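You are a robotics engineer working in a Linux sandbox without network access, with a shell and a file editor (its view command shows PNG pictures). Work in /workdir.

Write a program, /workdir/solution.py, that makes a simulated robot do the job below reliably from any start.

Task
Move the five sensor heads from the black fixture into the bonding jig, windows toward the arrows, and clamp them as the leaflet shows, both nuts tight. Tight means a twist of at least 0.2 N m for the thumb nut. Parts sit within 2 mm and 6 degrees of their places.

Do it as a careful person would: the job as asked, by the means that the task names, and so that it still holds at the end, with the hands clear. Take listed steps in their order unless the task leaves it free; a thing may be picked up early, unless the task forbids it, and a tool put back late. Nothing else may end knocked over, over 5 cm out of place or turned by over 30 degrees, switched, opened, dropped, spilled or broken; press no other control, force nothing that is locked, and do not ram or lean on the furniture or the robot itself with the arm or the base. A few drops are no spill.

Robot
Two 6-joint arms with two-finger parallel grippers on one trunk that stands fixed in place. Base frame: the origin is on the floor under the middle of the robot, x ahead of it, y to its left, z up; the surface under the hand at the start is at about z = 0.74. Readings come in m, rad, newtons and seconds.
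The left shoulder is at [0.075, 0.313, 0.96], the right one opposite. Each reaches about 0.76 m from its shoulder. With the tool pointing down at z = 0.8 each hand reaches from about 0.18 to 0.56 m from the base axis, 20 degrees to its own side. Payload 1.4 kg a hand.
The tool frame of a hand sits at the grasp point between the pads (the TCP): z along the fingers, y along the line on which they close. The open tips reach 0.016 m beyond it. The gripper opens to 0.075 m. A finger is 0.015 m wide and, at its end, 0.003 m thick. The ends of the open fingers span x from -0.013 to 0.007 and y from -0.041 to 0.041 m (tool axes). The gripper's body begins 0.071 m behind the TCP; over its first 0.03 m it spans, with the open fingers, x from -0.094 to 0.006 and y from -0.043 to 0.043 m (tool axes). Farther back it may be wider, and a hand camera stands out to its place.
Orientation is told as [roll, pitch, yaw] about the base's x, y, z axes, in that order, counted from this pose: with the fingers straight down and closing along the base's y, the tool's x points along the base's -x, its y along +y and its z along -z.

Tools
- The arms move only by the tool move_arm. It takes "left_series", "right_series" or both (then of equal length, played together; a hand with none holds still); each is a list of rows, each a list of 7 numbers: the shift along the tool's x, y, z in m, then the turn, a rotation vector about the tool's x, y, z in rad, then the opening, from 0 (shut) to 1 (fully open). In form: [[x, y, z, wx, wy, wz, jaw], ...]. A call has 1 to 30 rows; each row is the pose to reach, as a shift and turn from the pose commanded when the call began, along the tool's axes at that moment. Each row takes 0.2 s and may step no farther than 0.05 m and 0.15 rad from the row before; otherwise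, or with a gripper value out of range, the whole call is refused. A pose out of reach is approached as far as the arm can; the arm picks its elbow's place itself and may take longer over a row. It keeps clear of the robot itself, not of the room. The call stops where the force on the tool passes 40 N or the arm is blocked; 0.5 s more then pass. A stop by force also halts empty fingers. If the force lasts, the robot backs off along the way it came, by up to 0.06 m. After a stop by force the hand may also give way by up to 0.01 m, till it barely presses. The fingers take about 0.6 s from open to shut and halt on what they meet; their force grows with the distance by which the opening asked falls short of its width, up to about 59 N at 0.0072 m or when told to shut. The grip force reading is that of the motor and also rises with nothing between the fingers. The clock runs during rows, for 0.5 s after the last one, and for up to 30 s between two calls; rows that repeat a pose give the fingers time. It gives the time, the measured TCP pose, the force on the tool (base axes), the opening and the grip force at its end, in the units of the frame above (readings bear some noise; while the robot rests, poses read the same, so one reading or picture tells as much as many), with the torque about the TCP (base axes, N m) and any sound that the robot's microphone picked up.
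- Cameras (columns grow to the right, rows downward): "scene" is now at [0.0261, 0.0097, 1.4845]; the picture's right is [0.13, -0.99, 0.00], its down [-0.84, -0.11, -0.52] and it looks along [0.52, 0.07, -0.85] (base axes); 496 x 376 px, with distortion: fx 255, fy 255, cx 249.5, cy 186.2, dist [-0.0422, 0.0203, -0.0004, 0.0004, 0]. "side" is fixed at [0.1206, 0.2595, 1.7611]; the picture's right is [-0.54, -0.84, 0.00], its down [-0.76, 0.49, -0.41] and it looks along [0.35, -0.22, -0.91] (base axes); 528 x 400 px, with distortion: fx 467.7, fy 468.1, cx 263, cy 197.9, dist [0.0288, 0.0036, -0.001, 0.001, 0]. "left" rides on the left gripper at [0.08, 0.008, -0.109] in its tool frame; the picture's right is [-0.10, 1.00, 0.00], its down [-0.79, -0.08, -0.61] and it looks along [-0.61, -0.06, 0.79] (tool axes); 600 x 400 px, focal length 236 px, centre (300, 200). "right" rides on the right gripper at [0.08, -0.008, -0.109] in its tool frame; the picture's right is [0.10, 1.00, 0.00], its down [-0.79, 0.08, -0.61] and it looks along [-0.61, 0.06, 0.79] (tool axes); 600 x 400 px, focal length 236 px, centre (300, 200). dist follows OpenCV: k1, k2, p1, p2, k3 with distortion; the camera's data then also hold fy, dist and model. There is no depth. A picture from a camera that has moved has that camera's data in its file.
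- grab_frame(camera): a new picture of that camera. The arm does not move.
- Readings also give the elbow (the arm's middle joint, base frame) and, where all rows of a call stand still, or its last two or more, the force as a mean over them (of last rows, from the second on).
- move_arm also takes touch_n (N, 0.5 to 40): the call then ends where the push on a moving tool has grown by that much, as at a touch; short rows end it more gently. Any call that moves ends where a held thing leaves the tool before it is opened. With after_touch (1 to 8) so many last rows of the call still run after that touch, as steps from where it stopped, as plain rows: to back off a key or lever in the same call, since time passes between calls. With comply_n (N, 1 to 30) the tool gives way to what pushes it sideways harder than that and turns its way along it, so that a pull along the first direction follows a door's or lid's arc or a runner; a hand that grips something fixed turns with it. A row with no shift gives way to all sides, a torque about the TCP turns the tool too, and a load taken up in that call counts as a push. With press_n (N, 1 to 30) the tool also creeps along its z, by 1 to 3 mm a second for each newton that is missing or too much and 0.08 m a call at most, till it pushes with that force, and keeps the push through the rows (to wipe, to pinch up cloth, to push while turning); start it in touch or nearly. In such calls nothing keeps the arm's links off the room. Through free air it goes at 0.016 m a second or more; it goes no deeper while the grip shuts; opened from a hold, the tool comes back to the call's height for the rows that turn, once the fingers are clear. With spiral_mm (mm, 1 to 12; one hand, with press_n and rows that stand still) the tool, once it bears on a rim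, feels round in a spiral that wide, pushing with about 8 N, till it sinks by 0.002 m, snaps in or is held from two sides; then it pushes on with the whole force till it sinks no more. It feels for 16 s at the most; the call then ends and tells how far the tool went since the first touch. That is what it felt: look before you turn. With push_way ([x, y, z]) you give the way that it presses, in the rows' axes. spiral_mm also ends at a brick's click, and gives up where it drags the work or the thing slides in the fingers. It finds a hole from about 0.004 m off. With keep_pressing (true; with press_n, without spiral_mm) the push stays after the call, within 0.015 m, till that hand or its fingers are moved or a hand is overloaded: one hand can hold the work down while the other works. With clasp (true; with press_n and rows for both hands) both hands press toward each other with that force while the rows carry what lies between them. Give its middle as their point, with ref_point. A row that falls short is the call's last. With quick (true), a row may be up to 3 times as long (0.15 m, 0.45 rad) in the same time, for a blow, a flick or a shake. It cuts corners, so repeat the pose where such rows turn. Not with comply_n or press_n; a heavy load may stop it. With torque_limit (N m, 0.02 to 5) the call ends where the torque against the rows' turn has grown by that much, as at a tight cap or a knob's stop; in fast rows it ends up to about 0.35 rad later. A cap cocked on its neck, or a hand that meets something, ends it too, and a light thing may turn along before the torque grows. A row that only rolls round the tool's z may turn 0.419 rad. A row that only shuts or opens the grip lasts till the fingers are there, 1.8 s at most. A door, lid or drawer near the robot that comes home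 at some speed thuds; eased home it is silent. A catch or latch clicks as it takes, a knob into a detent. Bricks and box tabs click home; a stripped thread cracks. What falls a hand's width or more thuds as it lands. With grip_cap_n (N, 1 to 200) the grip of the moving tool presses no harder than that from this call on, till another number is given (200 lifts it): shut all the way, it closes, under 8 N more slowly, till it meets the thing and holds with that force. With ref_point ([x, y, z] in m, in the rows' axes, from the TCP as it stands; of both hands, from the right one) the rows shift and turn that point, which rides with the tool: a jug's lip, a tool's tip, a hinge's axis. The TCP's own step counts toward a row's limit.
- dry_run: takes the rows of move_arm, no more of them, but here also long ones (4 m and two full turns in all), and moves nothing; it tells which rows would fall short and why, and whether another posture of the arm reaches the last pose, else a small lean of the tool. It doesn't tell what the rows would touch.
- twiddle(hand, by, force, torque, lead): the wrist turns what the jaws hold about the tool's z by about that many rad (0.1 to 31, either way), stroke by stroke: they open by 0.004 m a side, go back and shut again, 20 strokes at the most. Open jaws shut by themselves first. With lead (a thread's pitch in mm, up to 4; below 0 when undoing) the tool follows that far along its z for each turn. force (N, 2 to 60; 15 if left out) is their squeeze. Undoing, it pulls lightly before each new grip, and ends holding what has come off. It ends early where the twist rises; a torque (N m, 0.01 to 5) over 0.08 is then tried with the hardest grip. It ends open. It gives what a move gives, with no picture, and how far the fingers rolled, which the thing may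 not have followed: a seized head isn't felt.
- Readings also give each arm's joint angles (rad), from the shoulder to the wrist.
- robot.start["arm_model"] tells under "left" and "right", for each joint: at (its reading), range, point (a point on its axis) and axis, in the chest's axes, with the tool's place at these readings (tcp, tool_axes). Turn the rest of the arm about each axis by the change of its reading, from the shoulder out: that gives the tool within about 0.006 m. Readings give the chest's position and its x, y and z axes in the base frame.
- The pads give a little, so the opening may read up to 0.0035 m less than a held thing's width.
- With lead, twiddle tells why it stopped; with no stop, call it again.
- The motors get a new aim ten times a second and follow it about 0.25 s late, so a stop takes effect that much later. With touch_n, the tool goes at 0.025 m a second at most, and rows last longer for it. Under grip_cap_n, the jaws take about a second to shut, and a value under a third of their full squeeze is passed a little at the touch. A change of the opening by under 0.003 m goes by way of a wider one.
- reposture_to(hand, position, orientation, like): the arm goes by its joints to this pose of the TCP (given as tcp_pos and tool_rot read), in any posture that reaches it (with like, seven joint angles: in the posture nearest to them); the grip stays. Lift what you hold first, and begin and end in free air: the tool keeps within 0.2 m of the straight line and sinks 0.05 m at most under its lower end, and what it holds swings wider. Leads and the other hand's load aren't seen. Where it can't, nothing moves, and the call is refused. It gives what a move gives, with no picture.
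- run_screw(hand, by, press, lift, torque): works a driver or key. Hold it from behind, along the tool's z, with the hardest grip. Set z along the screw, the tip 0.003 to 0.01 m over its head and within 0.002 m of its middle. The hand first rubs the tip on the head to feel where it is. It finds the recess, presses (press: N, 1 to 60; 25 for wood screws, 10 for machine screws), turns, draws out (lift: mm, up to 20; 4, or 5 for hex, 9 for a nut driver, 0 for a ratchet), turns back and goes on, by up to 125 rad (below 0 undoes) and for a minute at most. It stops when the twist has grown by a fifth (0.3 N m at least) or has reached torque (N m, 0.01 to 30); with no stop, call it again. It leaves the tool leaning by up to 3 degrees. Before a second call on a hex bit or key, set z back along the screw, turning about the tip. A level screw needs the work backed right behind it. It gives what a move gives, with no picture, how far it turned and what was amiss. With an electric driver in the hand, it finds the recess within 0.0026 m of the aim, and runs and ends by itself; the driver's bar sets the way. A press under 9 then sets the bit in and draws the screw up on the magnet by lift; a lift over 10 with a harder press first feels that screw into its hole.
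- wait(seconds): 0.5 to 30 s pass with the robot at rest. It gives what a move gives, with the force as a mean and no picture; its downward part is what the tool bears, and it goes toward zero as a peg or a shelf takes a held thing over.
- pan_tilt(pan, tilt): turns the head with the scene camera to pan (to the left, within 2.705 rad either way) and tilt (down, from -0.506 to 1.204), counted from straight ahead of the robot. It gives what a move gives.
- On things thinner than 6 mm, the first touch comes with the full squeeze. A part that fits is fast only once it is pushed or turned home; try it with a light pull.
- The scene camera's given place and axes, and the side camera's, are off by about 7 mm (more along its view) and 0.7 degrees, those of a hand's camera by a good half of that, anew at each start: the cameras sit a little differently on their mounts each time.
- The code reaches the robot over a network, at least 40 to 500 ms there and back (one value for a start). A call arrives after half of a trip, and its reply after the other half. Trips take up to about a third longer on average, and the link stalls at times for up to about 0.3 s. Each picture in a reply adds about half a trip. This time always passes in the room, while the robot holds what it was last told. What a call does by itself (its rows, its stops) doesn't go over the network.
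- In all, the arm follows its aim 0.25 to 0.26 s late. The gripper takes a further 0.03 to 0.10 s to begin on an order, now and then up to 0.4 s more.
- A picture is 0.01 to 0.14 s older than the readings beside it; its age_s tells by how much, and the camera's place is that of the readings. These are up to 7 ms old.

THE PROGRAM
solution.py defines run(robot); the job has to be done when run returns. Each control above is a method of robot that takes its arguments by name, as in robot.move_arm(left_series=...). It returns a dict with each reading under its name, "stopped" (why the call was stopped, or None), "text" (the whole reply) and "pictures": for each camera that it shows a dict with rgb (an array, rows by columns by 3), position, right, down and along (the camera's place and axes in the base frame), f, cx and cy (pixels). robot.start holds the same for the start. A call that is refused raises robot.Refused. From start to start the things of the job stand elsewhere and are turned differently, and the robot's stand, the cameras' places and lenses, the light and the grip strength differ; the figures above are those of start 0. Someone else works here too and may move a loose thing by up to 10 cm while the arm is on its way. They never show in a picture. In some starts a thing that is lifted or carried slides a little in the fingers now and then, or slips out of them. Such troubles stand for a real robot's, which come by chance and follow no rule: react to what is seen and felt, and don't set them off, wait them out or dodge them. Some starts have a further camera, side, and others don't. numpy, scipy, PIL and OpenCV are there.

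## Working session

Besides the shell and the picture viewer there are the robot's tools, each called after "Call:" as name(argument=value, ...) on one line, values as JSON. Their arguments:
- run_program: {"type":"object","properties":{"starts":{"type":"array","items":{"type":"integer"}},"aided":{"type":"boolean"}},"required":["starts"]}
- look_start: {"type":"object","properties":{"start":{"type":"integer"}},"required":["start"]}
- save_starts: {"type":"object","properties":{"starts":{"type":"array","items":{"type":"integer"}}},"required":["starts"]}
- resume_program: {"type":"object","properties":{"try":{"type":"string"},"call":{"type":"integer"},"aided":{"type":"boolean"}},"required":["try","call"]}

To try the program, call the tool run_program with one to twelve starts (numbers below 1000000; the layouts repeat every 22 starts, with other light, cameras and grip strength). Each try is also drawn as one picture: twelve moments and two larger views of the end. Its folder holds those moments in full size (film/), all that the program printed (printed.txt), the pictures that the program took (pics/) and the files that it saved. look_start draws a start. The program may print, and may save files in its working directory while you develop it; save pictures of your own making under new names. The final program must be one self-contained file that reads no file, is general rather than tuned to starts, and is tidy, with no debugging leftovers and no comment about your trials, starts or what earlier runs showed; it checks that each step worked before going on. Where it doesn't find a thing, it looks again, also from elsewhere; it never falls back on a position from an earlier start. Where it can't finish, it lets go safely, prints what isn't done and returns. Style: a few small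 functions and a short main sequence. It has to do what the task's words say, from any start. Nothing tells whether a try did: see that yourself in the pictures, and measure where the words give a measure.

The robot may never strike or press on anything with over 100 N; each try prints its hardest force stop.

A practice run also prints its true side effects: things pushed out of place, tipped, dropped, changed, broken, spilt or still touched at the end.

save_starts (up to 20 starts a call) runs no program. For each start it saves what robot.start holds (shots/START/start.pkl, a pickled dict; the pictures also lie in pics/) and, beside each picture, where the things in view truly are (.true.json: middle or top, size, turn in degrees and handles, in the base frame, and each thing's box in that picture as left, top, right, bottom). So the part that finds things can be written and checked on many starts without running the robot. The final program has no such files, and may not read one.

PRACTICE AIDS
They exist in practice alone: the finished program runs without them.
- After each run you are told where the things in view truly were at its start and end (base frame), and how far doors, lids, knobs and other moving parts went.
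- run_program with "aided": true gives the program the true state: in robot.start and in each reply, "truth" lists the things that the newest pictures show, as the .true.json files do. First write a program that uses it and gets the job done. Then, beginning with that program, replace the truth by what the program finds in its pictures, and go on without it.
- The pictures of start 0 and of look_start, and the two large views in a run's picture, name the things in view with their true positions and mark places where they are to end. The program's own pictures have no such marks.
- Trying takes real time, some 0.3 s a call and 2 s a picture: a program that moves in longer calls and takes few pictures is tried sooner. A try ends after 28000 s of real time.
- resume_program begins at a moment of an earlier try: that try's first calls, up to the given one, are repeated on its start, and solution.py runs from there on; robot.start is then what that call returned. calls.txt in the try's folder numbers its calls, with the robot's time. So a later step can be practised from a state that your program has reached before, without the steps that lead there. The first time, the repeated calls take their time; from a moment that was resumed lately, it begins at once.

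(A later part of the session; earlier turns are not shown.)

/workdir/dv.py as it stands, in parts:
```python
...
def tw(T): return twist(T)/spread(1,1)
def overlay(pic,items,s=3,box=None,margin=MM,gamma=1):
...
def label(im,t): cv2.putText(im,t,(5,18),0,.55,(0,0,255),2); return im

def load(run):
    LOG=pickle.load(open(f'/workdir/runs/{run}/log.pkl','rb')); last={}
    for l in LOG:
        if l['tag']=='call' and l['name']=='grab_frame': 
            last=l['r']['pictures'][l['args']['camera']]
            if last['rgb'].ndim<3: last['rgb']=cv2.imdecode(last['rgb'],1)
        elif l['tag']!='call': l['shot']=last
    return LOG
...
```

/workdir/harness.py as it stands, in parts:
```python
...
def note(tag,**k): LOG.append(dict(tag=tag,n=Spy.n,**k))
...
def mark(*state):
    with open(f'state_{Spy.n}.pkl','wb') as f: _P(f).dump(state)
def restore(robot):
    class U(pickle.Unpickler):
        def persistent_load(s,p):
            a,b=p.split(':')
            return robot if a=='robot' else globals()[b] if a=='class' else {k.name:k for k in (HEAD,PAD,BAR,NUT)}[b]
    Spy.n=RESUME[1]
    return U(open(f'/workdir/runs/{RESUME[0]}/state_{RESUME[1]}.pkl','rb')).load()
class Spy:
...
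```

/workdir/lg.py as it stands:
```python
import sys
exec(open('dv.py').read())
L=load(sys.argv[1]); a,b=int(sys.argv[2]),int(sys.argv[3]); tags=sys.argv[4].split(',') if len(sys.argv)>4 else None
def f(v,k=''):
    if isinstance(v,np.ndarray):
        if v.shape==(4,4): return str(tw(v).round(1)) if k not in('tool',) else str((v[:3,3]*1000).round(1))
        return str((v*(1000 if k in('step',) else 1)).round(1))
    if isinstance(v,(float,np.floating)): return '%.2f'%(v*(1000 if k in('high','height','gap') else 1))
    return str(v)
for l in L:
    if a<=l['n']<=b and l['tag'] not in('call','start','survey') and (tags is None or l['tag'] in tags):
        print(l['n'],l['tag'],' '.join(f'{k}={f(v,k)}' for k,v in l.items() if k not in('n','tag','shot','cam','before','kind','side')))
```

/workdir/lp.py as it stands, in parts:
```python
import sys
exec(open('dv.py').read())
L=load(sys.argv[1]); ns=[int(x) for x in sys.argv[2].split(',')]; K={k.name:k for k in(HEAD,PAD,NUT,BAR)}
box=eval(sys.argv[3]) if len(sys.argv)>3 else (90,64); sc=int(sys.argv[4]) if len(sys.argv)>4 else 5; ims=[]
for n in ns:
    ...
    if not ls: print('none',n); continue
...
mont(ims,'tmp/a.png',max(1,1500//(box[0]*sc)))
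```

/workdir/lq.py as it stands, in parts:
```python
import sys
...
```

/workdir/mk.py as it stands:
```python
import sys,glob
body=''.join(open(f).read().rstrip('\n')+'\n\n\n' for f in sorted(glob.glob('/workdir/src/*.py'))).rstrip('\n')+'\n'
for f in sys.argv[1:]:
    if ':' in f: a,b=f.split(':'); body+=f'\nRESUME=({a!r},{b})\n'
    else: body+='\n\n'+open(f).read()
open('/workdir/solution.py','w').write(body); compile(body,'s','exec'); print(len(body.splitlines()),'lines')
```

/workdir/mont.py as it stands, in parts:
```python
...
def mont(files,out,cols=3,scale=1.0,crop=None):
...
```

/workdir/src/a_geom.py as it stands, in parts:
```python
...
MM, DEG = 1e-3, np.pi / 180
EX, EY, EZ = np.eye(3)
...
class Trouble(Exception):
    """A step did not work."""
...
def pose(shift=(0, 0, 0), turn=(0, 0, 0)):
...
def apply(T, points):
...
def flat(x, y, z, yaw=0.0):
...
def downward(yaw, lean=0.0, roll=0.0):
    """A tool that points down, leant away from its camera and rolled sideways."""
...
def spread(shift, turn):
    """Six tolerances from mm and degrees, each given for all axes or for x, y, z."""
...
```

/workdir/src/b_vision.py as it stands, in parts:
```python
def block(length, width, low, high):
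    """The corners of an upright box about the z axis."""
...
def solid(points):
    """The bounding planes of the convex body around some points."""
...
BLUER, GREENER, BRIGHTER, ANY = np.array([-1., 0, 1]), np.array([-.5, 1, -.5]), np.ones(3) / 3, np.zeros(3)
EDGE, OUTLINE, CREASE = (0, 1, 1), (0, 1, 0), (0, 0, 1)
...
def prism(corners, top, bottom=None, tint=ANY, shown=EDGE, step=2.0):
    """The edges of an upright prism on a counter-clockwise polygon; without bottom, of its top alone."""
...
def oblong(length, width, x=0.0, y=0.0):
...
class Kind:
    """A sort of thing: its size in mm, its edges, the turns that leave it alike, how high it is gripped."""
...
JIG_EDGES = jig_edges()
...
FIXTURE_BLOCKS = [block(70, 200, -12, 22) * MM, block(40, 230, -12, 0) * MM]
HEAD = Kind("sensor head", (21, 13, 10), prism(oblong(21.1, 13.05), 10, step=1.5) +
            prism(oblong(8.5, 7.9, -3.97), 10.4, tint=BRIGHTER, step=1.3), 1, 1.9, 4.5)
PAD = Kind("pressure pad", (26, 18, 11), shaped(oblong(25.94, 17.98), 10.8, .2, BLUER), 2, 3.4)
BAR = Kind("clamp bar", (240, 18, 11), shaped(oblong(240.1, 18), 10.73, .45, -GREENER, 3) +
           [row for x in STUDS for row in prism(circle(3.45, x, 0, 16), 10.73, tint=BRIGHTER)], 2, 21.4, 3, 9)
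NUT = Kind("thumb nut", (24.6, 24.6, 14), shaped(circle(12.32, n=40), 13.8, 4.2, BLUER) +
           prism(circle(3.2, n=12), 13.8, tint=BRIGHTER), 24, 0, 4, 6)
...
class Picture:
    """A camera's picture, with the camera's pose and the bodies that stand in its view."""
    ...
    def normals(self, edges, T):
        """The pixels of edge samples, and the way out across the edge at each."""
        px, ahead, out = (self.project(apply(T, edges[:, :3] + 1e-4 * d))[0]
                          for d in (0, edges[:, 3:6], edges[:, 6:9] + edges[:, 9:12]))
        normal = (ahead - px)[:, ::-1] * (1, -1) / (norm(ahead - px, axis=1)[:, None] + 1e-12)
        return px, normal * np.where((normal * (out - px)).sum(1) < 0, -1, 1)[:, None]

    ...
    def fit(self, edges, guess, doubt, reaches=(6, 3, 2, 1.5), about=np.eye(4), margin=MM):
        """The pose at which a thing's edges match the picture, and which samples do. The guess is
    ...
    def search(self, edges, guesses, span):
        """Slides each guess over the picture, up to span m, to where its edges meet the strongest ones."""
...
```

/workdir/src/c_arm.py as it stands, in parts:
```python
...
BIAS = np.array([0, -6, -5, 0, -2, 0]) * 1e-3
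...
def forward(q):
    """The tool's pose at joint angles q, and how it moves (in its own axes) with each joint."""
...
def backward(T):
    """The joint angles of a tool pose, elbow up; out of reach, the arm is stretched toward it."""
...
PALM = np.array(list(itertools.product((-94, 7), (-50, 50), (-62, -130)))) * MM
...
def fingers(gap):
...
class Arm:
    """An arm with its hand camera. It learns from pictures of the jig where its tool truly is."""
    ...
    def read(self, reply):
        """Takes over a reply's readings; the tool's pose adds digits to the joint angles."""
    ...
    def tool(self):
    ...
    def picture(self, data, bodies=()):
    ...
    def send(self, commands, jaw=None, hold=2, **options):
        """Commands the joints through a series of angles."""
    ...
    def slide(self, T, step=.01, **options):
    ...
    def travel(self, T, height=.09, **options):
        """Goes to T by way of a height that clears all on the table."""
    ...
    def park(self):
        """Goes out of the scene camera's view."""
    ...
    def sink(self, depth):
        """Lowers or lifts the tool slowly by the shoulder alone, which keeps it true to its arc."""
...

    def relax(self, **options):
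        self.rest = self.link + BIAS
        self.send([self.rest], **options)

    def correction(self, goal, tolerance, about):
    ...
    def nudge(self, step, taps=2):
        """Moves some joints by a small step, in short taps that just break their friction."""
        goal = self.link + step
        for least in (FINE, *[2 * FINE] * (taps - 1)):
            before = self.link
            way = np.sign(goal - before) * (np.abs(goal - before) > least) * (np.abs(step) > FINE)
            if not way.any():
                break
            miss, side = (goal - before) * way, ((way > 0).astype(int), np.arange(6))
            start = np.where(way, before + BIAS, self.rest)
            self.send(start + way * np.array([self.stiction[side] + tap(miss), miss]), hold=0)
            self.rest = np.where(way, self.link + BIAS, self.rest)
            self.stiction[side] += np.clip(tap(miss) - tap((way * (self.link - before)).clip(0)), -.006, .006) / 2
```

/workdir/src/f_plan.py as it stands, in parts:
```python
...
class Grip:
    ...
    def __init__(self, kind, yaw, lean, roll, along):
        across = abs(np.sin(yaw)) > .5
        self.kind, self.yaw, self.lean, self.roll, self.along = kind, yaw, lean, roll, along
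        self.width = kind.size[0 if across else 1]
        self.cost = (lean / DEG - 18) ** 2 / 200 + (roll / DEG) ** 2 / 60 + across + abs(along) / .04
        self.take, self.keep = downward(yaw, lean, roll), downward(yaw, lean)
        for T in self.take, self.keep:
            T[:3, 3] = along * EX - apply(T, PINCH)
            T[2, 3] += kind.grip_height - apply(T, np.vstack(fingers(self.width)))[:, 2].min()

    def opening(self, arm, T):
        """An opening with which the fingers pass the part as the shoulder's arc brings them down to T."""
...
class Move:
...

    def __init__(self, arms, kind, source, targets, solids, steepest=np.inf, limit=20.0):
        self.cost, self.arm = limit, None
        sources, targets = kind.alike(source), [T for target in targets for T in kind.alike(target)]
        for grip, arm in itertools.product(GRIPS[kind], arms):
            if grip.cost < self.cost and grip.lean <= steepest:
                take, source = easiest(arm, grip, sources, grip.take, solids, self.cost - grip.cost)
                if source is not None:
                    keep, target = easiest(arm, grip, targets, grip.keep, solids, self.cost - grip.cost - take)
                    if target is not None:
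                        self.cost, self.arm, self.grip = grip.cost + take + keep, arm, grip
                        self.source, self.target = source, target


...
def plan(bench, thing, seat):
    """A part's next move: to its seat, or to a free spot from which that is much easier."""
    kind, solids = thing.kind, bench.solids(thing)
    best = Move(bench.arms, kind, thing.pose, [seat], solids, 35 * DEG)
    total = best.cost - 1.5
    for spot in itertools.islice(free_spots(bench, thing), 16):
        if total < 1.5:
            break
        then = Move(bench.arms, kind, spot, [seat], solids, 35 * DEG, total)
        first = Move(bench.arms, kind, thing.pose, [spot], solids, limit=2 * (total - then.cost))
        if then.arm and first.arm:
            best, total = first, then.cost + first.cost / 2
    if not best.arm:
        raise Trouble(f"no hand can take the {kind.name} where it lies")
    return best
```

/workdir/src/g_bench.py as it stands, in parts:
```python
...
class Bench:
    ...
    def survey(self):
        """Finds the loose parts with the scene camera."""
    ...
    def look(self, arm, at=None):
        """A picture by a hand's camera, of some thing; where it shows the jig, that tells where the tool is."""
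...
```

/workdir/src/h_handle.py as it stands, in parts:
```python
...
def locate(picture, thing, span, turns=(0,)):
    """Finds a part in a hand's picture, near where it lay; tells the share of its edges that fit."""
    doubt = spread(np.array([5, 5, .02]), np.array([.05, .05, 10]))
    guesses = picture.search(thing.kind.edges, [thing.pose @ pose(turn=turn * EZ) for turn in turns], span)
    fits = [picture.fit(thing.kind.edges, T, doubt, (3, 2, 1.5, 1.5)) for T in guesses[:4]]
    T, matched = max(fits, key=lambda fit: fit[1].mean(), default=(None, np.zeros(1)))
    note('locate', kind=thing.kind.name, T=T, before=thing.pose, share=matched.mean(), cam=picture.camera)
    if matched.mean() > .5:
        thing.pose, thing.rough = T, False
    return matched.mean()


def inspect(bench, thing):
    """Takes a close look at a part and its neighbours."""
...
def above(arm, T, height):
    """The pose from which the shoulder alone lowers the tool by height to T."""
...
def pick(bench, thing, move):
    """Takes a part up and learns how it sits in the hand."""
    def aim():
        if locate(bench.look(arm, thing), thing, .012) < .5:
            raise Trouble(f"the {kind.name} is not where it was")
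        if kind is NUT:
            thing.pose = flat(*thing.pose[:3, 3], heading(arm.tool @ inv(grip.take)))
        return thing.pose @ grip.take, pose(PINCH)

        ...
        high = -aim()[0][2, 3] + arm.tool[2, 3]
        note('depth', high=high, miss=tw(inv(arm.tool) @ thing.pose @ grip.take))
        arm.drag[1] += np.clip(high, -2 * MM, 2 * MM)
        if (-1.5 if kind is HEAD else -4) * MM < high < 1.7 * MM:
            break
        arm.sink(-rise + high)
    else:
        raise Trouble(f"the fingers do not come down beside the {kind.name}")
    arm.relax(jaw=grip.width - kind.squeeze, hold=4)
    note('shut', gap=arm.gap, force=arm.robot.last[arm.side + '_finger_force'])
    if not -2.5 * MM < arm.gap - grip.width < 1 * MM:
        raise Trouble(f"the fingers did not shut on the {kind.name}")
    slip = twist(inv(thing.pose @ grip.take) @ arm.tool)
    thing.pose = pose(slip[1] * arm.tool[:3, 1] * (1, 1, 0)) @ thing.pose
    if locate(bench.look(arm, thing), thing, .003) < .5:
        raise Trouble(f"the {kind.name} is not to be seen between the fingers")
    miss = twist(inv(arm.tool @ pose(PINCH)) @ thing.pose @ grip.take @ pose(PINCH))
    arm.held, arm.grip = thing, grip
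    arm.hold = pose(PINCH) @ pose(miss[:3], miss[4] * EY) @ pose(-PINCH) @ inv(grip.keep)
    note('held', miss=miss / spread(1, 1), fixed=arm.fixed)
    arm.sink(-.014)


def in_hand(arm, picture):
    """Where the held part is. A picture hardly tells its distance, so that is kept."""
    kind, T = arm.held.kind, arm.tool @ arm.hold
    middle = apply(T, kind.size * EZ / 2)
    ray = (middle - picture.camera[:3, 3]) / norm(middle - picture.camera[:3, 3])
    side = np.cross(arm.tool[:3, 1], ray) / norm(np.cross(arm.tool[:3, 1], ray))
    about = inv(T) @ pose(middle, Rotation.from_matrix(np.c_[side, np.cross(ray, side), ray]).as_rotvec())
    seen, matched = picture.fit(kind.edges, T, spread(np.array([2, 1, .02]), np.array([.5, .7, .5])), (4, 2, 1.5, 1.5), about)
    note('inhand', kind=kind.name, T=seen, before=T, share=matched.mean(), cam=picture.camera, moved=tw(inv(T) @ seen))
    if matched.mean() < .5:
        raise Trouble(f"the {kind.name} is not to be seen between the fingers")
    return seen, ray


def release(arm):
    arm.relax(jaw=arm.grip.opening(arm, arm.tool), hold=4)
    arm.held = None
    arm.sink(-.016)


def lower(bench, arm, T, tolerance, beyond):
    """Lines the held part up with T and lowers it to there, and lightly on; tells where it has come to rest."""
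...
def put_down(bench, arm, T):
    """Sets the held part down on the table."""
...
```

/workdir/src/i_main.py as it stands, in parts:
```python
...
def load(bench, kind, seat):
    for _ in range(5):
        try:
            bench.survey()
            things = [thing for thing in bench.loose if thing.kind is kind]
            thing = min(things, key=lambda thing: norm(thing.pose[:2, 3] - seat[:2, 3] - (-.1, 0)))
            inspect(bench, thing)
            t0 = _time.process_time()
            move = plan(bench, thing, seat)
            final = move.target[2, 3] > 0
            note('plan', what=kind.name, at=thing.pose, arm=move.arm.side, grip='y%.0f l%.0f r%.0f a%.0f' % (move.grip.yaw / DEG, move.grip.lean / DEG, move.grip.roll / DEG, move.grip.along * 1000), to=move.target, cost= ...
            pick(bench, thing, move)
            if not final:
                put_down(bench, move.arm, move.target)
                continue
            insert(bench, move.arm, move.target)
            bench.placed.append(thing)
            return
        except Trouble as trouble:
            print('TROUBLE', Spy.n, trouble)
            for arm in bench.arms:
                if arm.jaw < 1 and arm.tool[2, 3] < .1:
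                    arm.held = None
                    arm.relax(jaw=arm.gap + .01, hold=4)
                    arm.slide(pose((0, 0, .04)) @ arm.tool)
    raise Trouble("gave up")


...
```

```bash
cd /workdir && cat > tmp/tq.py <<'EOF'
exec(open('dv.py').read())
def series(run):
    L=pickle.load(open(f'runs/{run}/log.pkl','rb'))
    class R: start=L[0]['r']
    arms={s:Arm(R,s) for s in('left','right')}; cmd={}; out=[]
    for l in L:
        if l['tag']!='call': continue
        if l['name']=='reposture_to':
            s=l['args']['hand']; cmd[s]=inv(arms[s].base)@pose(l['args']['position'],Rotation.from_euler('xyz',l['args']['orientation']).as_rotvec())@downward(0)
        elif l['name']=='move_arm':
            s=[k for k in l['args'] if k.endswith('_series')][0][:-7]; row=l['args'][s+'_series'][-1]
            cmd[s]=cmd[s]@pose(row[:3],row[3:6]); a=arms[s]; a.read(l['r']); T,J=forward(a.q)
            W=np.r_[T[:3,:3].T@l['r'][s+'_force'],T[:3,:3].T@l['r'][s+'_wrist_torque']]
            out.append((l['n'],s=='left',*a.q,*(backward(cmd[s])-a.q),*(J.T@W)))
    return np.array(out)
if __name__=='__main__':
  D={r:series(r) for r in['017_start0','017_start5','017_start7','017_start15']}
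  A=np.vstack(list(D.values())); ok=(A[:,4]>1.0)&(np.abs(A[:,8:14]).max(1)<.06)
  K=[]
  for j in range(6):
    X=np.c_[A[ok,14+j],np.ones(ok.sum())]; c=np.linalg.lstsq(X,A[ok,8+j]*1000)[0]; K.append(c)
    print(j,'mrad/Nm, offset',c,'res',np.std(A[ok,8+j]*1000-X@c).round(2),'range',np.percentile(A[ok,14+j],[2,98]))
  K=np.array(K)
  for r in D['017_start15']:
    if 205<r[0]<241: print(int(r[0]),'q3 %.2f'%r[4],(r[8:14]*1000).round(),(r[14:]*K[:,0]+K[:,1]).round())
  res=A[:,8:14]*1000-(A[:,14:]*K[:,0]+K[:,1])
  for lo,hi in((.5,.65),(.65,.75),(.75,.85),(.85,1),(1,1.3),(1.3,1.7),(1.7,3)):
    m=(A[:,4]>lo)&(A[:,4]<hi); print(lo,m.sum(),res[m].mean(0).round(1),res[m].std(0).round(1))
EOF
python3 tmp/tq.py
```

```text
0 mrad/Nm, offset [-0.45  0.04] res 2.4 range [-0.56  0.53]
1 mrad/Nm, offset [-9.42 -0.44] res 21.8 range [-1.31  1.37]
2 mrad/Nm, offset [-7.43 -1.61] res 7.2 range [-2.23  2.58]
3 mrad/Nm, offset [-2.55 -0.06] res 9.1 range [-1.77  1.97]
4 mrad/Nm, offset [-12.28  -0.88] res 8.85 range [-0.2  0.2]
5 mrad/Nm, offset [-35.13  -0.2 ] res 11.24 range [-0.21  0.19]
207 q3 0.84 [-0. -8.  9. -1. -0.  0.] [-0.  7. 12.  4. -1.  4.]
208 q3 0.84 [ 0. -8.  4. -0. -2. -0.] [ 0.  2.  0.  0. -1.  1.]
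210 q3 0.84 [ 1. -7.  4.  5. -1.  1.] [ 0.  2.  3.  2. -1.  2.]
211 q3 0.84 [ 0. -7.  4.  1. -1.  0.] [ 0.  6.  8.  3. -3.  5.]
213 q3 0.84 [-0. 32.  0.  3. -2.  0.] [ 0.  7. -6. -3. -1. -3.]
215 q3 0.84 [  1. -10.  -5.  -2.  -1.  -1.] [ -0.  -8. -10.  -2.  -1.  -3.]
216 q3 0.85 [ -1. -31. -10.  -2.  -1.  -0.] [ 0. 10. 17.  6. -2.  8.]
217 q3 1.41 [ -3. -30.  14.  13.  13.  12.] [-0.  5. 14.  4. -0.  4.]
218 q3 1.68 [ 9. -3.  6.  4.  2. 12.] [ 0.  2.  5.  1. -2.  2.]
220 q3 0.82 [11. 12. -2.  4. -4.  4.] [ 0. -0. -3. -1. -1. -0.]
222 q3 0.62 [-9. 17.  2.  7. 14. 36.] [ -0. -17. -22.  -7.  -0.  17.]
223 q3 0.75 [ -7.  10.  35. -27.   1.   5.] [-0.  9.  2. -0. -0.  2.]
225 q3 0.75 [-2. -1. -4. -1. -0. -3.] [  0. -17. -20.  -5.  -4.  13.]
226 q3 0.75 [-1. -2. -1. -1. -3.  1.] [  0. -11. -12.  -3.  -3.   7.]
228 q3 0.75 [-0. -2.  1. -7. -2.  2.] [  0. -12. -11.  -2.  -2.   6.]
229 q3 0.75 [-0. -3.  3.  7. -3.  0.] [ 0. -2. -3. -0. -1.  1.]
231 q3 0.75 [-0. -5.  3.  6. -3. -2.] [ 0.  4.  5.  2. -1. -6.]
232 q3 0.74 [-0.  0.  8. -3. -3.  0.] [ -0. -21. -23.  -6.  -1.  14.]
234 q3 0.74 [-2. 29. 12. -5. -2. -0.] [-0.  9.  3.  0.  1. -0.]
236 q3 0.71 [  2.  -3.  23. -10.  -2.  -0.] [  0. -16. -20.  -5.  -3.  12.]
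238 q3 0.71 [  2. -42.  22. -14.  -3.  -0.] [ -0.  10.  16.   6.   0. -14.]
239 q3 0.67 [ -4. -27. -27.  -3. -16. -38.] [-0. -9. -3.  1.  0. -4.]
240 q3 0.87 [ -1.  23. -17.   3.  -9. -11.] [  0.  -7. -12.  -3.  -1.  -3.]
0.5 1 [-9.2 33.6 23.8 14.  13.6 19.2] [0. 0. 0. 0. 0. 0.]
0.65 15 [-0.2  5.5  9.3 -3.2 -3.3 -8.7] [ 2.  23.4 19.4 11.3  5.5 12.7]
0.75 90 [-0.1  1.7  2.3 -0.7 -0.9 -0.9] [ 2.4 23.5 13.5  8.9  4.8  7. ]
0.85 166 [ 0.2  3.2  0.1 -0.5 -1.  -0. ] [ 2.2 22.4  9.9  8.8  5.   6.8]
1 253 [ 0.   2.  -0.1 -0.6 -0.7 -0.6] [ 1.8 21.1  7.5  8.4  7.8 11.4]
1.3 272 [ 0.  -2.  -0.3  1.3  1.   0.7] [ 2.7 23.3  7.1  9.3  9.7 11. ]
1.7 51 [-0.3  0.6  2.1 -4.  -1.8 -0.8] [ 3.  15.3  5.6  9.7  8.4 11.6]
```

```bash
cd /workdir && cat > tmp/hd2.py <<'EOF'
exec(open('dv.py').read())
D=pickle.load(open('tmp/heads.pkl','rb'))
win=prism(oblong(8.5, 7.9, -3.97), 10.4, tint=BRIGHTER, step=1.0); lab=prism(oblong(6.2,5.4,5.7,-2.6),10,tint=BRIGHTER,step=1.3)
M={'old':HEAD.edges,'all':np.array(prism(oblong(21.1,13.05),10,step=1.5)+win+lab),'out':np.array(prism(oblong(21.1,13.05),10,shown=OUTLINE,step=1.5)+win+lab),'win':np.array(win)}
res={k:[] for k in M}; rng=np.random.default_rng(0); ims=[]
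for d in D:
    p=Picture(d['shot'],d['cam'],[solid(apply(d['tool'],q)) for q in(*fingers(d['gap']),PALM)]); d['r']={}
    T0=pose(np.r_[rng.normal(0,.0015,2),0])@d['T']
    for k,E in M.items():
        g=p.search(E,[T0],.012)
        if not g: d['r'][k]=(T0,0); continue
        T,m=p.fit(E,g[0],spread(np.array([5,5,.02]),np.array([.05,.05,.5 if d['tag']=='inhand' else 10])),(3,2,1.5,1.5)); d['r'][k]=(T,m.mean())
for tag in('locate','inhand'):
    S=[d for d in D if d['tag']==tag and (tag=='inhand' or d['gap']>.018)]
    for k in M:
        e=np.array([tw(inv(d['r']['win'][0])@d['r'][k][0])[[0,1,5]] for d in S]); sh=np.array([d['r'][k][1] for d in S])
        print(tag,k,len(S),'med',np.median(e,0),'mad',np.median(np.abs(e-np.median(e,0)),0)*1.5,'bad',(norm(e[:,:2],axis=1)>.8).sum(),'share',np.percentile(sh,[0,5,50]))
bad=[d for d in D if norm(tw(inv(d['r']['win'][0])@d['r']['out'][0])[:2])>.6 or d['r']['out'][1]<.55]
for d in bad[:12]:
    p=Picture(d['shot'],d['cam'],[solid(apply(d['tool'],q)) for q in(*fingers(d['gap']),PALM)])
    ims.append(label(overlay(p,[(M['win'],d['r']['win'][0]),(M['out'],d['r']['out'][0])],5,(50,50),gamma=.8),d['run'][2:]+' %d'%d['n']))
print(len(bad)); mont(ims,'tmp/a.png',6)
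EOF
python3 tmp/hd2.py
```

```text
locate old 129 med [0.07 0.02 0.07] mad [0.11 0.12 0.95] bad 5 share [0.54 0.63 0.81]
locate all 129 med [0.04 0.03 0.11] mad [0.1  0.08 0.77] bad 4 share [0.59 0.65 0.79]
locate out 129 med [-0.    0.09  0.06] mad [0.1  0.08 0.68] bad 3 share [0.61 0.69 0.82]
locate win 129 med [ 0.  0. -0.] mad [0. 0. 0.] bad 0 share [0.67 0.77 0.77]
inhand old 150 med [-0.18 -0.01  0.01] mad [0.42 0.02 0.04] bad 47 share [0.5  0.62 0.75]
inhand all 150 med [-0.19  0.01  0.08] mad [0.52 0.03 0.08] bad 59 share [0.46 0.61 0.7 ]
inhand out 150 med [-0.13  0.02  0.06] mad [0.24 0.03 0.08] bad 48 share [0.52 0.63 0.69]
inhand win 150 med [ 0.  0. -0.] mad [0. 0. 0.] bad 0 share [0.43 0.68 0.77]
61
```

View /workdir/tmp/a.png

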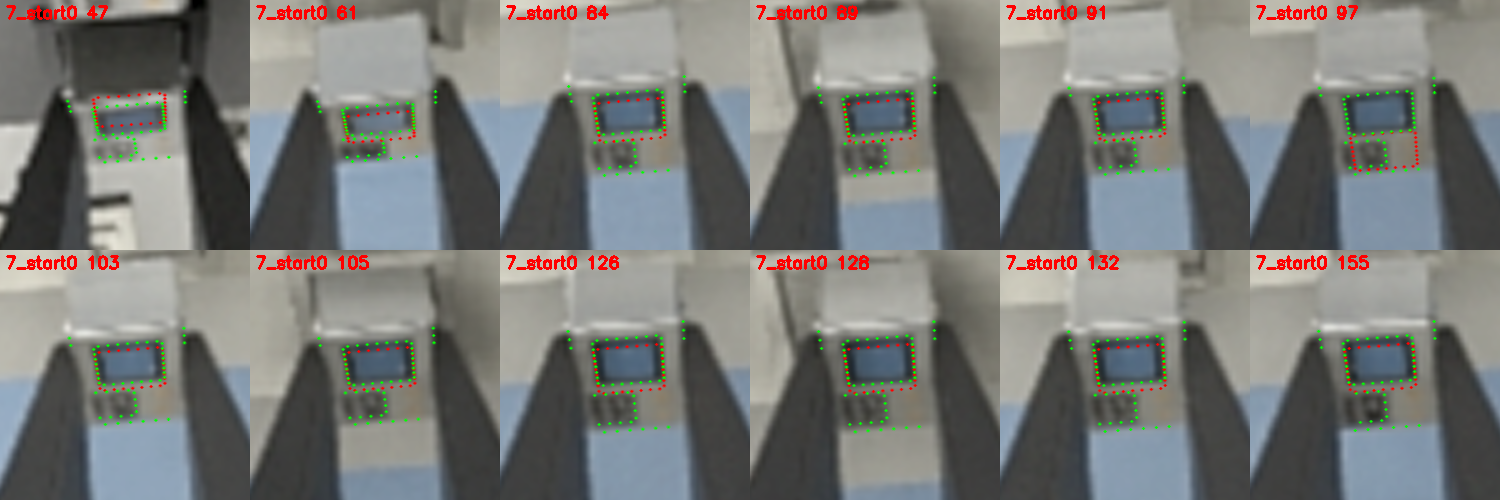

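```bash
cd /workdir && cat > tmp/jf.py <<'EOF'
exec(open('dv.py').read())
out=[]
for run in['017_start0','017_start5','017_start7','017_start15']:
    L=load(run); placed=0
    for l in L:
        if l['tag']=='look' and l['fixed'] and l['count']>100 and l['n']%2:
            p=Picture(l['shot'],l['cam'],[solid(apply(l['tool'],q)) for q in(*fingers(l['gap']),PALM)]+[solid(apply(l['tool'],block(.03,.022,0,.022)))])
            T,m=p.fit(JIG_EDGES,np.eye(4),spread(1.5,.5),about=l['tool'])
            out.append((*((inv(T)@l['tool']-l['tool'])[:3,3]*1000),m.mean()))
out=np.array(out); print(len(out),out.mean(0),out.std(0))
EOF
python3 tmp/jf.py; sed -i 's/for d in (0, edges\[:, 3:6\], edges\[:, 6:9\] + edges\[:, 9:12\]))/for d in (0, edges[:, 3:6], edges[:, 9:12]))/' src/b_vision.py; python3 tmp/jf.py; python3 tmp/hd2.py
```

```text
171 [0.03 0.04 0.01 0.78] [0.13 0.31 0.26 0.08]
171 [ 0.04  0.05 -0.01  0.84] [0.15 0.23 0.25 0.09]
locate old 129 med [0.09 0.01 0.02] mad [0.12 0.12 0.93] bad 0 share [0.62 0.69 0.89]
locate all 129 med [0.09 0.04 0.11] mad [0.12 0.08 0.69] bad 0 share [0.71 0.75 0.87]
locate out 129 med [0.05 0.09 0.12] mad [0.08 0.07 0.6 ] bad 0 share [0.74 0.79 0.95]
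locate win 129 med [ 0.  0. -0.] mad [0. 0. 0.] bad 0 share [0.87 0.95 1.  ]
inhand old 150 med [-0.03 -0.01 -0.01] mad [0.11 0.02 0.04] bad 1 share [0.5  0.79 0.89]
inhand all 150 med [0.08 0.01 0.09] mad [0.15 0.03 0.07] bad 4 share [0.54 0.74 0.85]
inhand out 150 med [0.08 0.03 0.07] mad [0.12 0.03 0.07] bad 1 share [0.6  0.74 0.88]
inhand win 150 med [0. 0. 0.] mad [0. 0. 0.] bad 0 share [0.5  0.87 1.  ]
5
```

```bash
cd /workdir && python3 - <<'EOF'
import re
def sub(f,a,b):
    s=open(f).read(); assert a in s,(f,a); open(f,'w').write(s.replace(a,b))
sub('src/b_vision.py','''HEAD = Kind("sensor head", (21, 13, 10), prism(oblong(21.1, 13.05), 10, step=1.5) +
            prism(oblong(8.5, 7.9, -3.97), 10.4, tint=BRIGHTER, step=1.3), 1, 1.9, 4.5)''',
'''HEAD = Kind("sensor head", (21, 13, 10), prism(oblong(21.1, 13.05), 10, shown=OUTLINE, step=1.5) +
            prism(oblong(8.5, 7.9, -3.97), 10.4, tint=BRIGHTER, step=1) +
            prism(oblong(6.2, 5.4, 5.7, -2.6), 10, tint=BRIGHTER, step=1.3), 1, 2, 4.5)''')
sub('src/b_vision.py','BLUER), 2, 3.4)','BLUER), 2, 4)')
sub('src/b_vision.py','2, 21.4, 3, 9)','2, 22.2, 3, 9)')
s=open('src/b_vision.py').read()+'''
    def find(self, kind, guesses, span, doubt, about=np.eye(4)):
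        """The pose of a part that lies within span of one of some guesses, and the share of its edges that fit."""
        starts = self.search(kind.edges, guesses, span)[:4]
        if kind is BAR:
            starts = [T @ pose(x * EX) for T in starts[:1] for x in np.arange(-span, span, 2 * MM)]
        fits = [self.fit(kind.edges, T, doubt, (3, 2, 1.5, 1.5), about) for T in starts]
        return max(((T, matched.mean()) for T, matched in fits), key=lambda fit: fit[1], default=(guesses[0], 0))
'''
open('src/b_vision.py','w').write(s)
sub('src/f_plan.py','''        self.take, self.keep =''','''        self.fine = lean <= 35 * DEG and (kind is not BAR or -.06 < along < -.03)
        self.take, self.keep =''')
sub('src/f_plan.py','solids, steepest=np.inf, limit=20.0):','solids, fine=False, limit=20.0):')
sub('src/f_plan.py','grip.lean <= steepest:','(grip.fine or not fine):')
sub('src/f_plan.py','solids, 35 * DEG','solids, True')
sub('src/h_handle.py','''    guesses = picture.search(thing.kind.edges, [thing.pose @ pose(turn=turn * EZ) for turn in turns], span)
    fits = [picture.fit(thing.kind.edges, T, doubt, (3, 2, 1.5, 1.5)) for T in guesses[:4]]
    T, matched = max(fits, key=lambda fit: fit[1].mean(), default=(None, np.zeros(1)))
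    note('locate', kind=thing.kind.name, T=T, before=thing.pose, share=matched.mean(), cam=picture.camera)
    if matched.mean() > .5:
        thing.pose, thing.rough = T, False
    return matched.mean()
''','''    T, share = picture.find(thing.kind, [thing.pose @ pose(turn=turn * EZ) for turn in turns], span, doubt)
    note('locate', kind=thing.kind.name, T=T, before=thing.pose, share=share, cam=picture.camera)
    if share > .55:
        thing.pose, thing.rough = T, False
    return share
''')
sub('src/h_handle.py','thing, .003) < .5','thing, .008) < .55')
sub('src/h_handle.py','thing, .012) < .5','thing, .012) < .55')
sub('src/c_arm.py','''    def relax(self, **options):
        self.rest = self.link + BIAS
        self.send([self.rest], **options)
''','''    def set_gap(self, gap):
        self.send([self.rest], jaw=gap, hold=4)
''')
sub('src/c_arm.py','self.rest = np.where(way, self.link + BIAS, self.rest)','self.rest = np.where(way, self.link + BIAS, self.rest + before - self.link)')
sub('src/h_handle.py','arm.relax(jaw=grip.width - kind.squeeze, hold=4)','arm.set_gap(grip.width - kind.squeeze)')
sub('src/h_handle.py','arm.relax(jaw=arm.grip.opening(arm, arm.tool), hold=4)','arm.set_gap(arm.grip.opening(arm, arm.tool))')
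sub('src/i_main.py','arm.relax(jaw=arm.gap + .01, hold=4)','arm.set_gap(arm.gap + .01)')
s=open('src/h_handle.py').read()
a,b=s.index('def in_hand'),s.index('def release')
s=s[:a]+'''def in_hand(arm, picture):
    """Where the held part is, and the line of sight to it. A picture hardly tells its distance, so that is kept."""
    kind, T, eye = arm.held.kind, arm.tool @ arm.hold, picture.camera[:3, 3]
    sight = lambda T: apply(T, kind.size * EZ / 2) - eye
    ray = sight(T) / norm(sight(T))
    side = np.cross(arm.tool[:3, 1], ray) / norm(np.cross(arm.tool[:3, 1], ray))
    about = inv(T) @ pose(eye + sight(T), Rotation.from_matrix(np.c_[side, np.cross(ray, side), ray]).as_rotvec())
    if kind is BAR:
        seen, share = picture.find(kind, [T], .008, spread(np.array([3, 1, 2]), np.array([.5, 3, 1])))
    else:
        seen, share = picture.find(kind, [T], .008, spread(np.array([2, 1, .02]), np.array([.5, .7, .5])), about)
        seen = pose(sight(seen) * (norm(sight(T)) / norm(sight(seen)) - 1)) @ seen
    note('inhand', kind=kind.name, T=seen, before=T, share=share, cam=picture.camera, moved=tw(inv(T) @ seen))
    if share < .5:
        raise Trouble(f"the {kind.name} is not to be seen between the fingers")
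    return seen, ray


'''+s[b:]
open('src/h_handle.py','w').write(s)
EOF
cat > probes_b1.py <<'EOF'
def fetch(bench, kind, seat):
    while True:
        bench.survey()
        thing = min((t for t in bench.loose if t.kind is kind), key=lambda t: norm(t.pose[:2, 3] - seat[:2, 3] - (-.1, 0)))
        inspect(bench, thing)
        move = plan(bench, thing, seat)
        note('plan', what=kind.name, at=thing.pose, arm=move.arm.side, grip='y%.0f l%.0f r%.0f a%.0f' % (move.grip.yaw / DEG, move.grip.lean / DEG, move.grip.roll / DEG, move.grip.along * 1000), to=move.target, cost=move.cost)
        pick(bench, thing, move)
        if move.target[2, 3] > 0:
            return move
        put_down(bench, move.arm, move.target)

def run(robot):
    bench, = restore(robot)
    seat = flat(0, 0, 20.8 * MM, np.pi / 2)
    move = fetch(bench, BAR, seat)
    mark(bench, move)
    arm = move.arm
    entry = pose(BAR.entry * EZ) @ move.target
    arm.travel(above(arm, entry @ inv(arm.hold), .008))
    T = lower(bench, arm, entry, spread(np.array([.4, .4, 1]), np.array([2, 1, .25])), .003)[0]
    mark(bench, move)
    print(Spy.n, tw(T))
    if T[2, 3] < .040:
        arm.slide(move.target @ inv(T) @ pose(-.003 * EZ) @ arm.tool, .003)
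        T = in_hand(arm, bench.look(arm))[0]
        print(Spy.n, tw(T))
        arm.held.pose = T
        bench.placed.append(arm.held)
        release(arm)
        bench.look(arm)
        bench.park()
        mark(bench)
        print(Spy.n)
EOF
python3 mk.py 017_start7:504 probes_b1.py harness.py
```

```text
1165 lines
```

Call:
resume_program(try="017_start7", call=504, aided=true)

```text
start 7: the program ran to its end; ended at 909 s after 37 calls; force stops 0; side effects: none; picture: runs/019_start7/film.png
truly, at the start (base frame, m): sensor head middle [0.52, 0.313, 0.779], turned -90.0 degrees; pressure pad middle [0.434, -0.109, 0.745], turned 44.0 degrees; sensor head middle [0.52, 0.274, 0.779], turned -90.0 degrees; pressure pad middle [0.617, -0.183, 0.745], turned -133.0 degrees; sensor head middle [0.52, 0.235, 0.779], turned -90.0 degrees; pressure pad middle [0.382, -0.075, 0.745], turned 116.0 degrees; sensor head middle [0.52, 0.196, 0.779], turned -90.0 degrees; pressure pad middle [0.289, -0.415, 0.745], turned 41.0 degrees; sensor head middle [0.52, 0.157, 0.779], turned -90.0 degrees; pressure pad middle [0.599, -0.258, 0.745], turned 25.0 degrees; clamp bar middle [0.336, -0.134, 0.745], turned -89.0 degrees; thumb nut middle [0.645, -0.127, 0.747], turned -20.0 degrees; thumb nut middle [0.459, -0.303, 0.751], turned -61.0 degrees; kitting tray middle [0.505, -0.355, 0.744], turned -90.0 degrees
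truly, at the end (base frame, m): pressure pad middle [0.5, -0.122, 0.767], turned 0.0 degrees; pressure pad middle [0.5, -0.049, 0.767], turned -180.0 degrees; pressure pad middle [0.5, -0.086, 0.767], turned 0.0 degrees; pressure pad middle [0.5, 0.022, 0.767], turned 0.0 degrees; pressure pad middle [0.5, -0.014, 0.767], turned 0.0 degrees; clamp bar middle [0.5, -0.05, 0.779], turned -90.0 degrees; thumb nut middle [0.645, -0.127, 0.747], turned -20.0 degrees; thumb nut middle [0.459, -0.303, 0.751], turned -61.0 degrees; kitting tray middle [0.505, -0.355, 0.744], turned -90.0 degrees
534 [-0.62  0.22 34.19  0.2   0.73 89.99]
536 [-0.05  0.64 19.61  0.29 -0.31 90.02]
541
```

```bash
cd /workdir && python3 lg.py 019_start7 500 600 plan,line,depth,held,inhand | cut -c1-150;  python3 tmp/v.py 019_start7 532,536,539 '(180,0,430,330)' 2
```

```text
508 plan what=clamp bar at=[-164.4  -83.5  -12.    -0.    -0.    91.3] arm=right grip=y0 l20 r0 a-36 to=[ 0.   0.  20.8  0.   0.  90. ] cost=1.20
511 line off=1.22 step=[  0.    0.    0.    3.7  -7.7 -12.6] height=15.67
514 line off=0.41 step=[ 0.   0.   0.  -1.5 -0.7 -0.3] height=15.43
516 depth high=-2.35 miss=[-1.3 -1.7 -2.   0.5 -0.8 -0.1]
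518 held miss=[-1.4 -0.1 -1.8  0.3 -0.7  0.1] fixed=True
521 inhand T=[ 2.8  0.5 51.6 -0.3 -0.9 90.3] share=0.88 moved=[ 0.1  0.1 -0.  -0.1 -0.1 -0.1]
521 line off=2.03 step=[ 0.   0.   0.  -1.1 -3.5  5.1] height=8.39
524 inhand T=[ 3.  -5.1 52.2  0.2 -1.3 90.2] share=0.76 moved=[-5.8  0.2  0.8 -0.  -0.6 -0. ]
524 line off=16.01 step=[ 17.3  -0.    0.  -12.5  14.5  19.3] height=8.70
527 inhand T=[ 1.1  7.4 50.9 -1.3 -1.1 90.1] share=0.91 moved=[ 0.2  0.  -0.1 -0.  -0.1 -0.1]
527 line off=15.85 step=[-17.5   0.    0.    8.5 -13.9 -13.9] height=7.96
530 inhand T=[ 4.9 -1.2 51.1 -0.3 -1.  89.7] share=0.83 moved=[ 0.3  0.1 -0.2  0.  -0.2 -0. ]
530 line off=8.46 step=[ 5.8 -0.   0.   4.  -0.9  0.4] height=7.83
532 inhand T=[ 2.2  1.3 51.1 -0.2 -0.6 90.1] share=0.89 moved=[ 0.2  0.1 -0.1  0.  -0.1 -0. ]
532 line off=0.96 step=[ 0.  -0.   0.  -0.8  1.2  1.6] height=7.96
534 inhand T=[-0.6  0.2 34.2  0.2  0.7 90. ] share=0.86 moved=[ 0.2 -0.  -0.1  0.  -0.1 -0.1]
536 inhand T=[-0.   0.6 19.6  0.3 -0.3 90. ] share=0.68 moved=[-0.  -0.  -0.4  0.  -0.4 -0.1]
```

View /workdir/tmp/a.png

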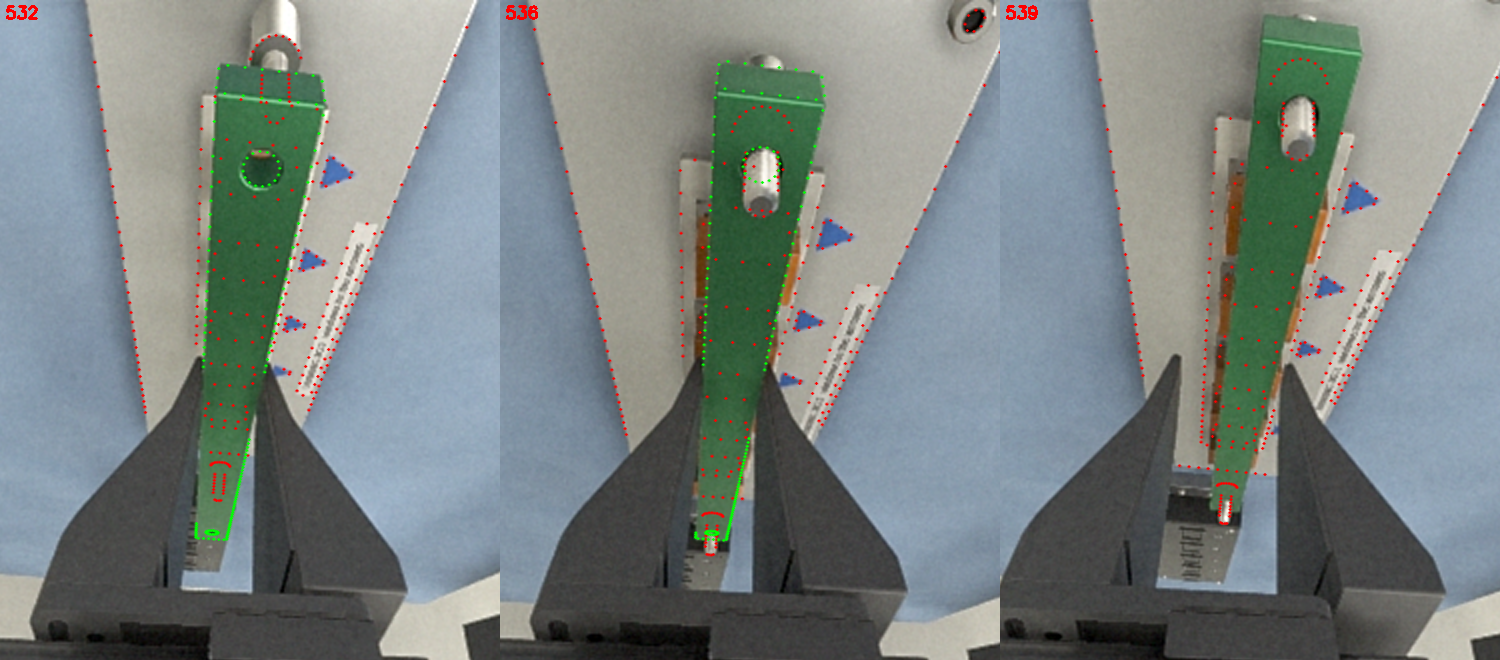

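```bash
cd /workdir && python3 - <<'EOF'
def sub(f,a,b):
    s=open(f).read(); assert a in s,(f,a); open(f,'w').write(s.replace(a,b))
sub('src/b_vision.py','''            starts = [T @ pose(x * EX) for T in starts[:1] for x in np.arange(-span, span, 2 * MM)]''',
'''            starts = [T @ pose(((inv(T) @ guesses[0])[0, 3] + x) * EX) for T in starts[:1] for x in np.arange(-span, span, .002)]''')
s=open('probes_b1.py').read()
open('probes_fetch.py','w').write(s[:s.index('def run')])
EOF
cat > probes_n1.py <<'EOF'
def nuts(robot):
    return [(np.round(np.array(t['middle'])*1000), round(t['turn'])) for t in robot.truth if 'nut' in t['name'] and t['middle'][2] > .77]

def run(robot):
    bench, = restore(robot)
    seat = flat(0, -.108, 43 * MM)
    move = fetch(bench, NUT, seat)
    mark(bench, move)
    arm = move.arm
    x, y = seat[:2, 3] - arm.root[:2, 3]
    entry = flat(0, -.108, 43 * MM, np.arctan2(y, x) + 1.2)
    beside = entry @ pose(5 * MM * EY)
    arm.travel(above(arm, beside @ inv(arm.hold), .012))
    T, ray = lower(bench, arm, beside, spread(np.array([1, 1, 1]), np.array([2, 2, 20])), 0)
    high = T[2, 3] - entry[2, 3]
    print('gauge', Spy.n, high, tw(inv(beside) @ T), [t for t in robot.truth if 'nut' in t['name']])
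    arm.hold = inv(arm.tool) @ pose(-ray * high / ray[2]) @ T
    arm.sink(-.010)
    T = lower(bench, arm, entry, spread(np.array([.35, .35, 1]), np.array([1.5, 1.5, 20])), .002)[0]
    print('on', Spy.n, tw(inv(entry) @ T), [t for t in robot.truth if 'nut' in t['name']])
    mark(bench, move)
EOF
python3 mk.py 019_start7:541 probes_fetch.py probes_n1.py harness.py
```

```text
1166 lines
```

Call:
resume_program(try="019_start7", call=541, aided=true)

```text
start 7: the program ran to its end; ended at 934 s after 12 calls; force stops 0; side effects: none; picture: runs/020_start7/film.png
truly, at the start (base frame, m): sensor head middle [0.52, 0.313, 0.779], turned -90.0 degrees; pressure pad middle [0.434, -0.109, 0.745], turned 44.0 degrees; sensor head middle [0.52, 0.274, 0.779], turned -90.0 degrees; pressure pad middle [0.617, -0.183, 0.745], turned -133.0 degrees; sensor head middle [0.52, 0.235, 0.779], turned -90.0 degrees; pressure pad middle [0.382, -0.075, 0.745], turned 116.0 degrees; sensor head middle [0.52, 0.196, 0.779], turned -90.0 degrees; pressure pad middle [0.289, -0.415, 0.745], turned 41.0 degrees; sensor head middle [0.52, 0.157, 0.779], turned -90.0 degrees; pressure pad middle [0.599, -0.258, 0.745], turned 25.0 degrees; clamp bar middle [0.336, -0.134, 0.745], turned -89.0 degrees; thumb nut middle [0.645, -0.127, 0.747], turned -20.0 degrees; thumb nut middle [0.459, -0.303, 0.751], turned -61.0 degrees; kitting tray middle [0.505, -0.355, 0.744], turned -90.0 degrees
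truly, at the end (base frame, m): pressure pad middle [0.5, -0.122, 0.767], turned 0.0 degrees; pressure pad middle [0.5, -0.049, 0.767], turned -180.0 degrees; pressure pad middle [0.5, -0.086, 0.767], turned 0.0 degrees; pressure pad middle [0.5, 0.022, 0.767], turned 0.0 degrees; sensor head middle [0.5, -0.122, 0.761], turned 0.0 degrees; pressure pad middle [0.5, -0.014, 0.767], turned 0.0 degrees; clamp bar middle [0.5, -0.05, 0.779], turned -90.0 degrees; thumb nut middle [0.645, -0.127, 0.747], turned -20.0 degrees; thumb nut middle [0.459, -0.38, 0.751], turned -70.0 degrees; kitting tray middle [0.505, -0.355, 0.744], turned -90.0 degrees; leaflet middle [0.791, -0.083, 0.873], turned -93.0 degrees
Traceback (most recent call last):
  File "solution.py", line 1164, in run
    try: _run(Spy(robot))
         ~~~~^^^^^^^^^^^^
  File "solution.py", line 1117, in run
    arm.travel(above(arm, beside @ inv(arm.hold), .012))
    ~~~~~~~~~~^^^^^^^^^^^^^^^^^^^^^^^^^^^^^^^^^^^^^^^^^^
  File "solution.py", line 487, in travel
    self.follow(path, hold=3, **options)
    ~~~~~~~~~~~^^^^^^^^^^^^^^^^^^^^^^^^^
  File "solution.py", line 464, in follow
    self.send(path + BIAS + way * FRICTION, **options)
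    ~~~~~~~~~^^^^^^^^^^^^^^^^^^^^^^^^^^^^^^^^^^^^^^^^^
  File "solution.py", line 459, in send
    raise Trouble(f"the {self.side} arm stopped: {self.stopped}")
<run_path>.Trouble: the right arm stopped: stopped in row 11 (right hand): the held thing left the tool; the commanded pose is now the measured one
```

```bash
cd /workdir && python3 lg.py 020_start7 541 600 plan,line,depth,shut,held,inhand,locate | cut -c1-150; python3 lq.py 020_start7 545 560; python3 - <<'EOF'
import pickle
L=pickle.load(open('runs/020_start7/log.pkl','rb'))
c=[l for l in L if l['tag']=='call']
print(c[-1]['r']['text'][:1500]); print([t for t in c[-3]['r'].get('truth',[]) if 'nut' in t['name']])
EOF
python3 lp.py 020_start7 547,549,551 '(80,70)' 6
```

```text
545 locate T=[ -41.1 -253.4   -8.    -0.     0.   140.2] share=0.87
545 plan what=thumb nut at=[ -41.1 -253.4   -8.    -0.     0.   140.2] arm=right grip=y0 l20 r0 a0 to=[   0. -108.   43.    0.    0.   15.] cost=0.02
547 locate T=[ -40.9 -253.6   -8.    -0.    -0.     8.8] share=0.77
547 line off=0.42 step=[ 0.  -0.   0.   1.6 -1.2  0.8] height=16.27
549 locate T=[ -41.2 -253.6   -8.     0.    -0.     3.8] share=0.84
549 depth high=-2.59 miss=[-1.8  0.3 -2.1 -0.1 -0.1  0. ]
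550 shut gap=23.80 force=37.40
551 locate T=[ -40.3 -254.2   -8.     0.     0.     0.5] share=0.89
551 held miss=[-2.4  0.1 -1.5  1.3 -0.1  4. ] fixed=True
546 r 16 [ -40  552 1979  192 1489  -47] [ 465.2 -304.7  781.3] [-1.   0.2  2.3] gap 35.0 
548 r 9 [ -38  600 1979  192 1491  -45] [ 455.7 -304.   762.4] [-3.5  0.1  2.2] gap 35.0 
550 r 5 [ -38  600 1979  194 1489  -45] [ 456.3 -303.6  763.2] [-0.1  0.3  0.7] gap 23.8 
552 r 8 [ -38  557 1977  194 1489  -45] [ 464.7 -304.   779.9] [ 2.  -0.8 -2.5] gap 23.8 
553 r 15 [  37  483 1796  483 1386 -307] [ 476.6 -267.   841.2] [ 4.3 -0.9 -0.2] gap 19.0 stopped in row 11 (right hand): the held thing left the tool; the comm
time: 933.8
left_tcp_pos: [0.1888, 0.5512, 0.9619]
left_tool_rot: [-0.016, -0.004, 1.021]
left_force: [0.8, 0.2, -0.7]
left_wrist_torque: [0.05, -0.02, 0.03]
left_finger_gap: 0.024
left_finger_force: 0.0
left_joint angles: [-1.094, 0.206, 0.0, 1.669, 1.264, 1.555, -0.075]
left_elbow: [0.0939, 0.366, 1.2179]
right_tcp_pos: [0.4766, -0.267, 0.8412]
right_tool_rot: [0.056, -0.415, 0.368]
right_force: [4.3, -0.9, -0.2]
right_wrist_torque: [0.04, 0.04, 0.09]
right_finger_gap: 0.019
right_finger_force: 0.0
right_joint angles: [0.037, 0.483, 0.0, 1.796, 0.483, 1.386, -0.307]
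right_elbow: [0.2027, -0.2951, 1.1941]
right joints allow a turn about the tool's z of: [2.443, -1.745]
chest position: [-0.0001, 0.0001, 0.96]
chest axes: [[1.0, 0.0, 0.0], [0.0, 1.0, 0.0], [0.0, 0.0, 1.0]]
head pan, tilt: [0.002, 0.998]
stopped in row 11 (right hand): the held thing left the tool; the commanded pose is now the measured one
[{'name': 'thumb nut', 'centre': [0.645, -0.127, 0.747], 'size': [0.025, 0.025, 0.014], 'yaw': -20.0, 'tilt': 0, 'foot_top_z': [0.74, 0.754]}, {'name': 'thumb nut', 'centre': [0.459, -0.303, 0.751], 'size': [0.025, 0.025, 0.014], 'yaw': -61.0, 'tilt': 0, 'foot_top_z': [0.744, 0.758]}]
```

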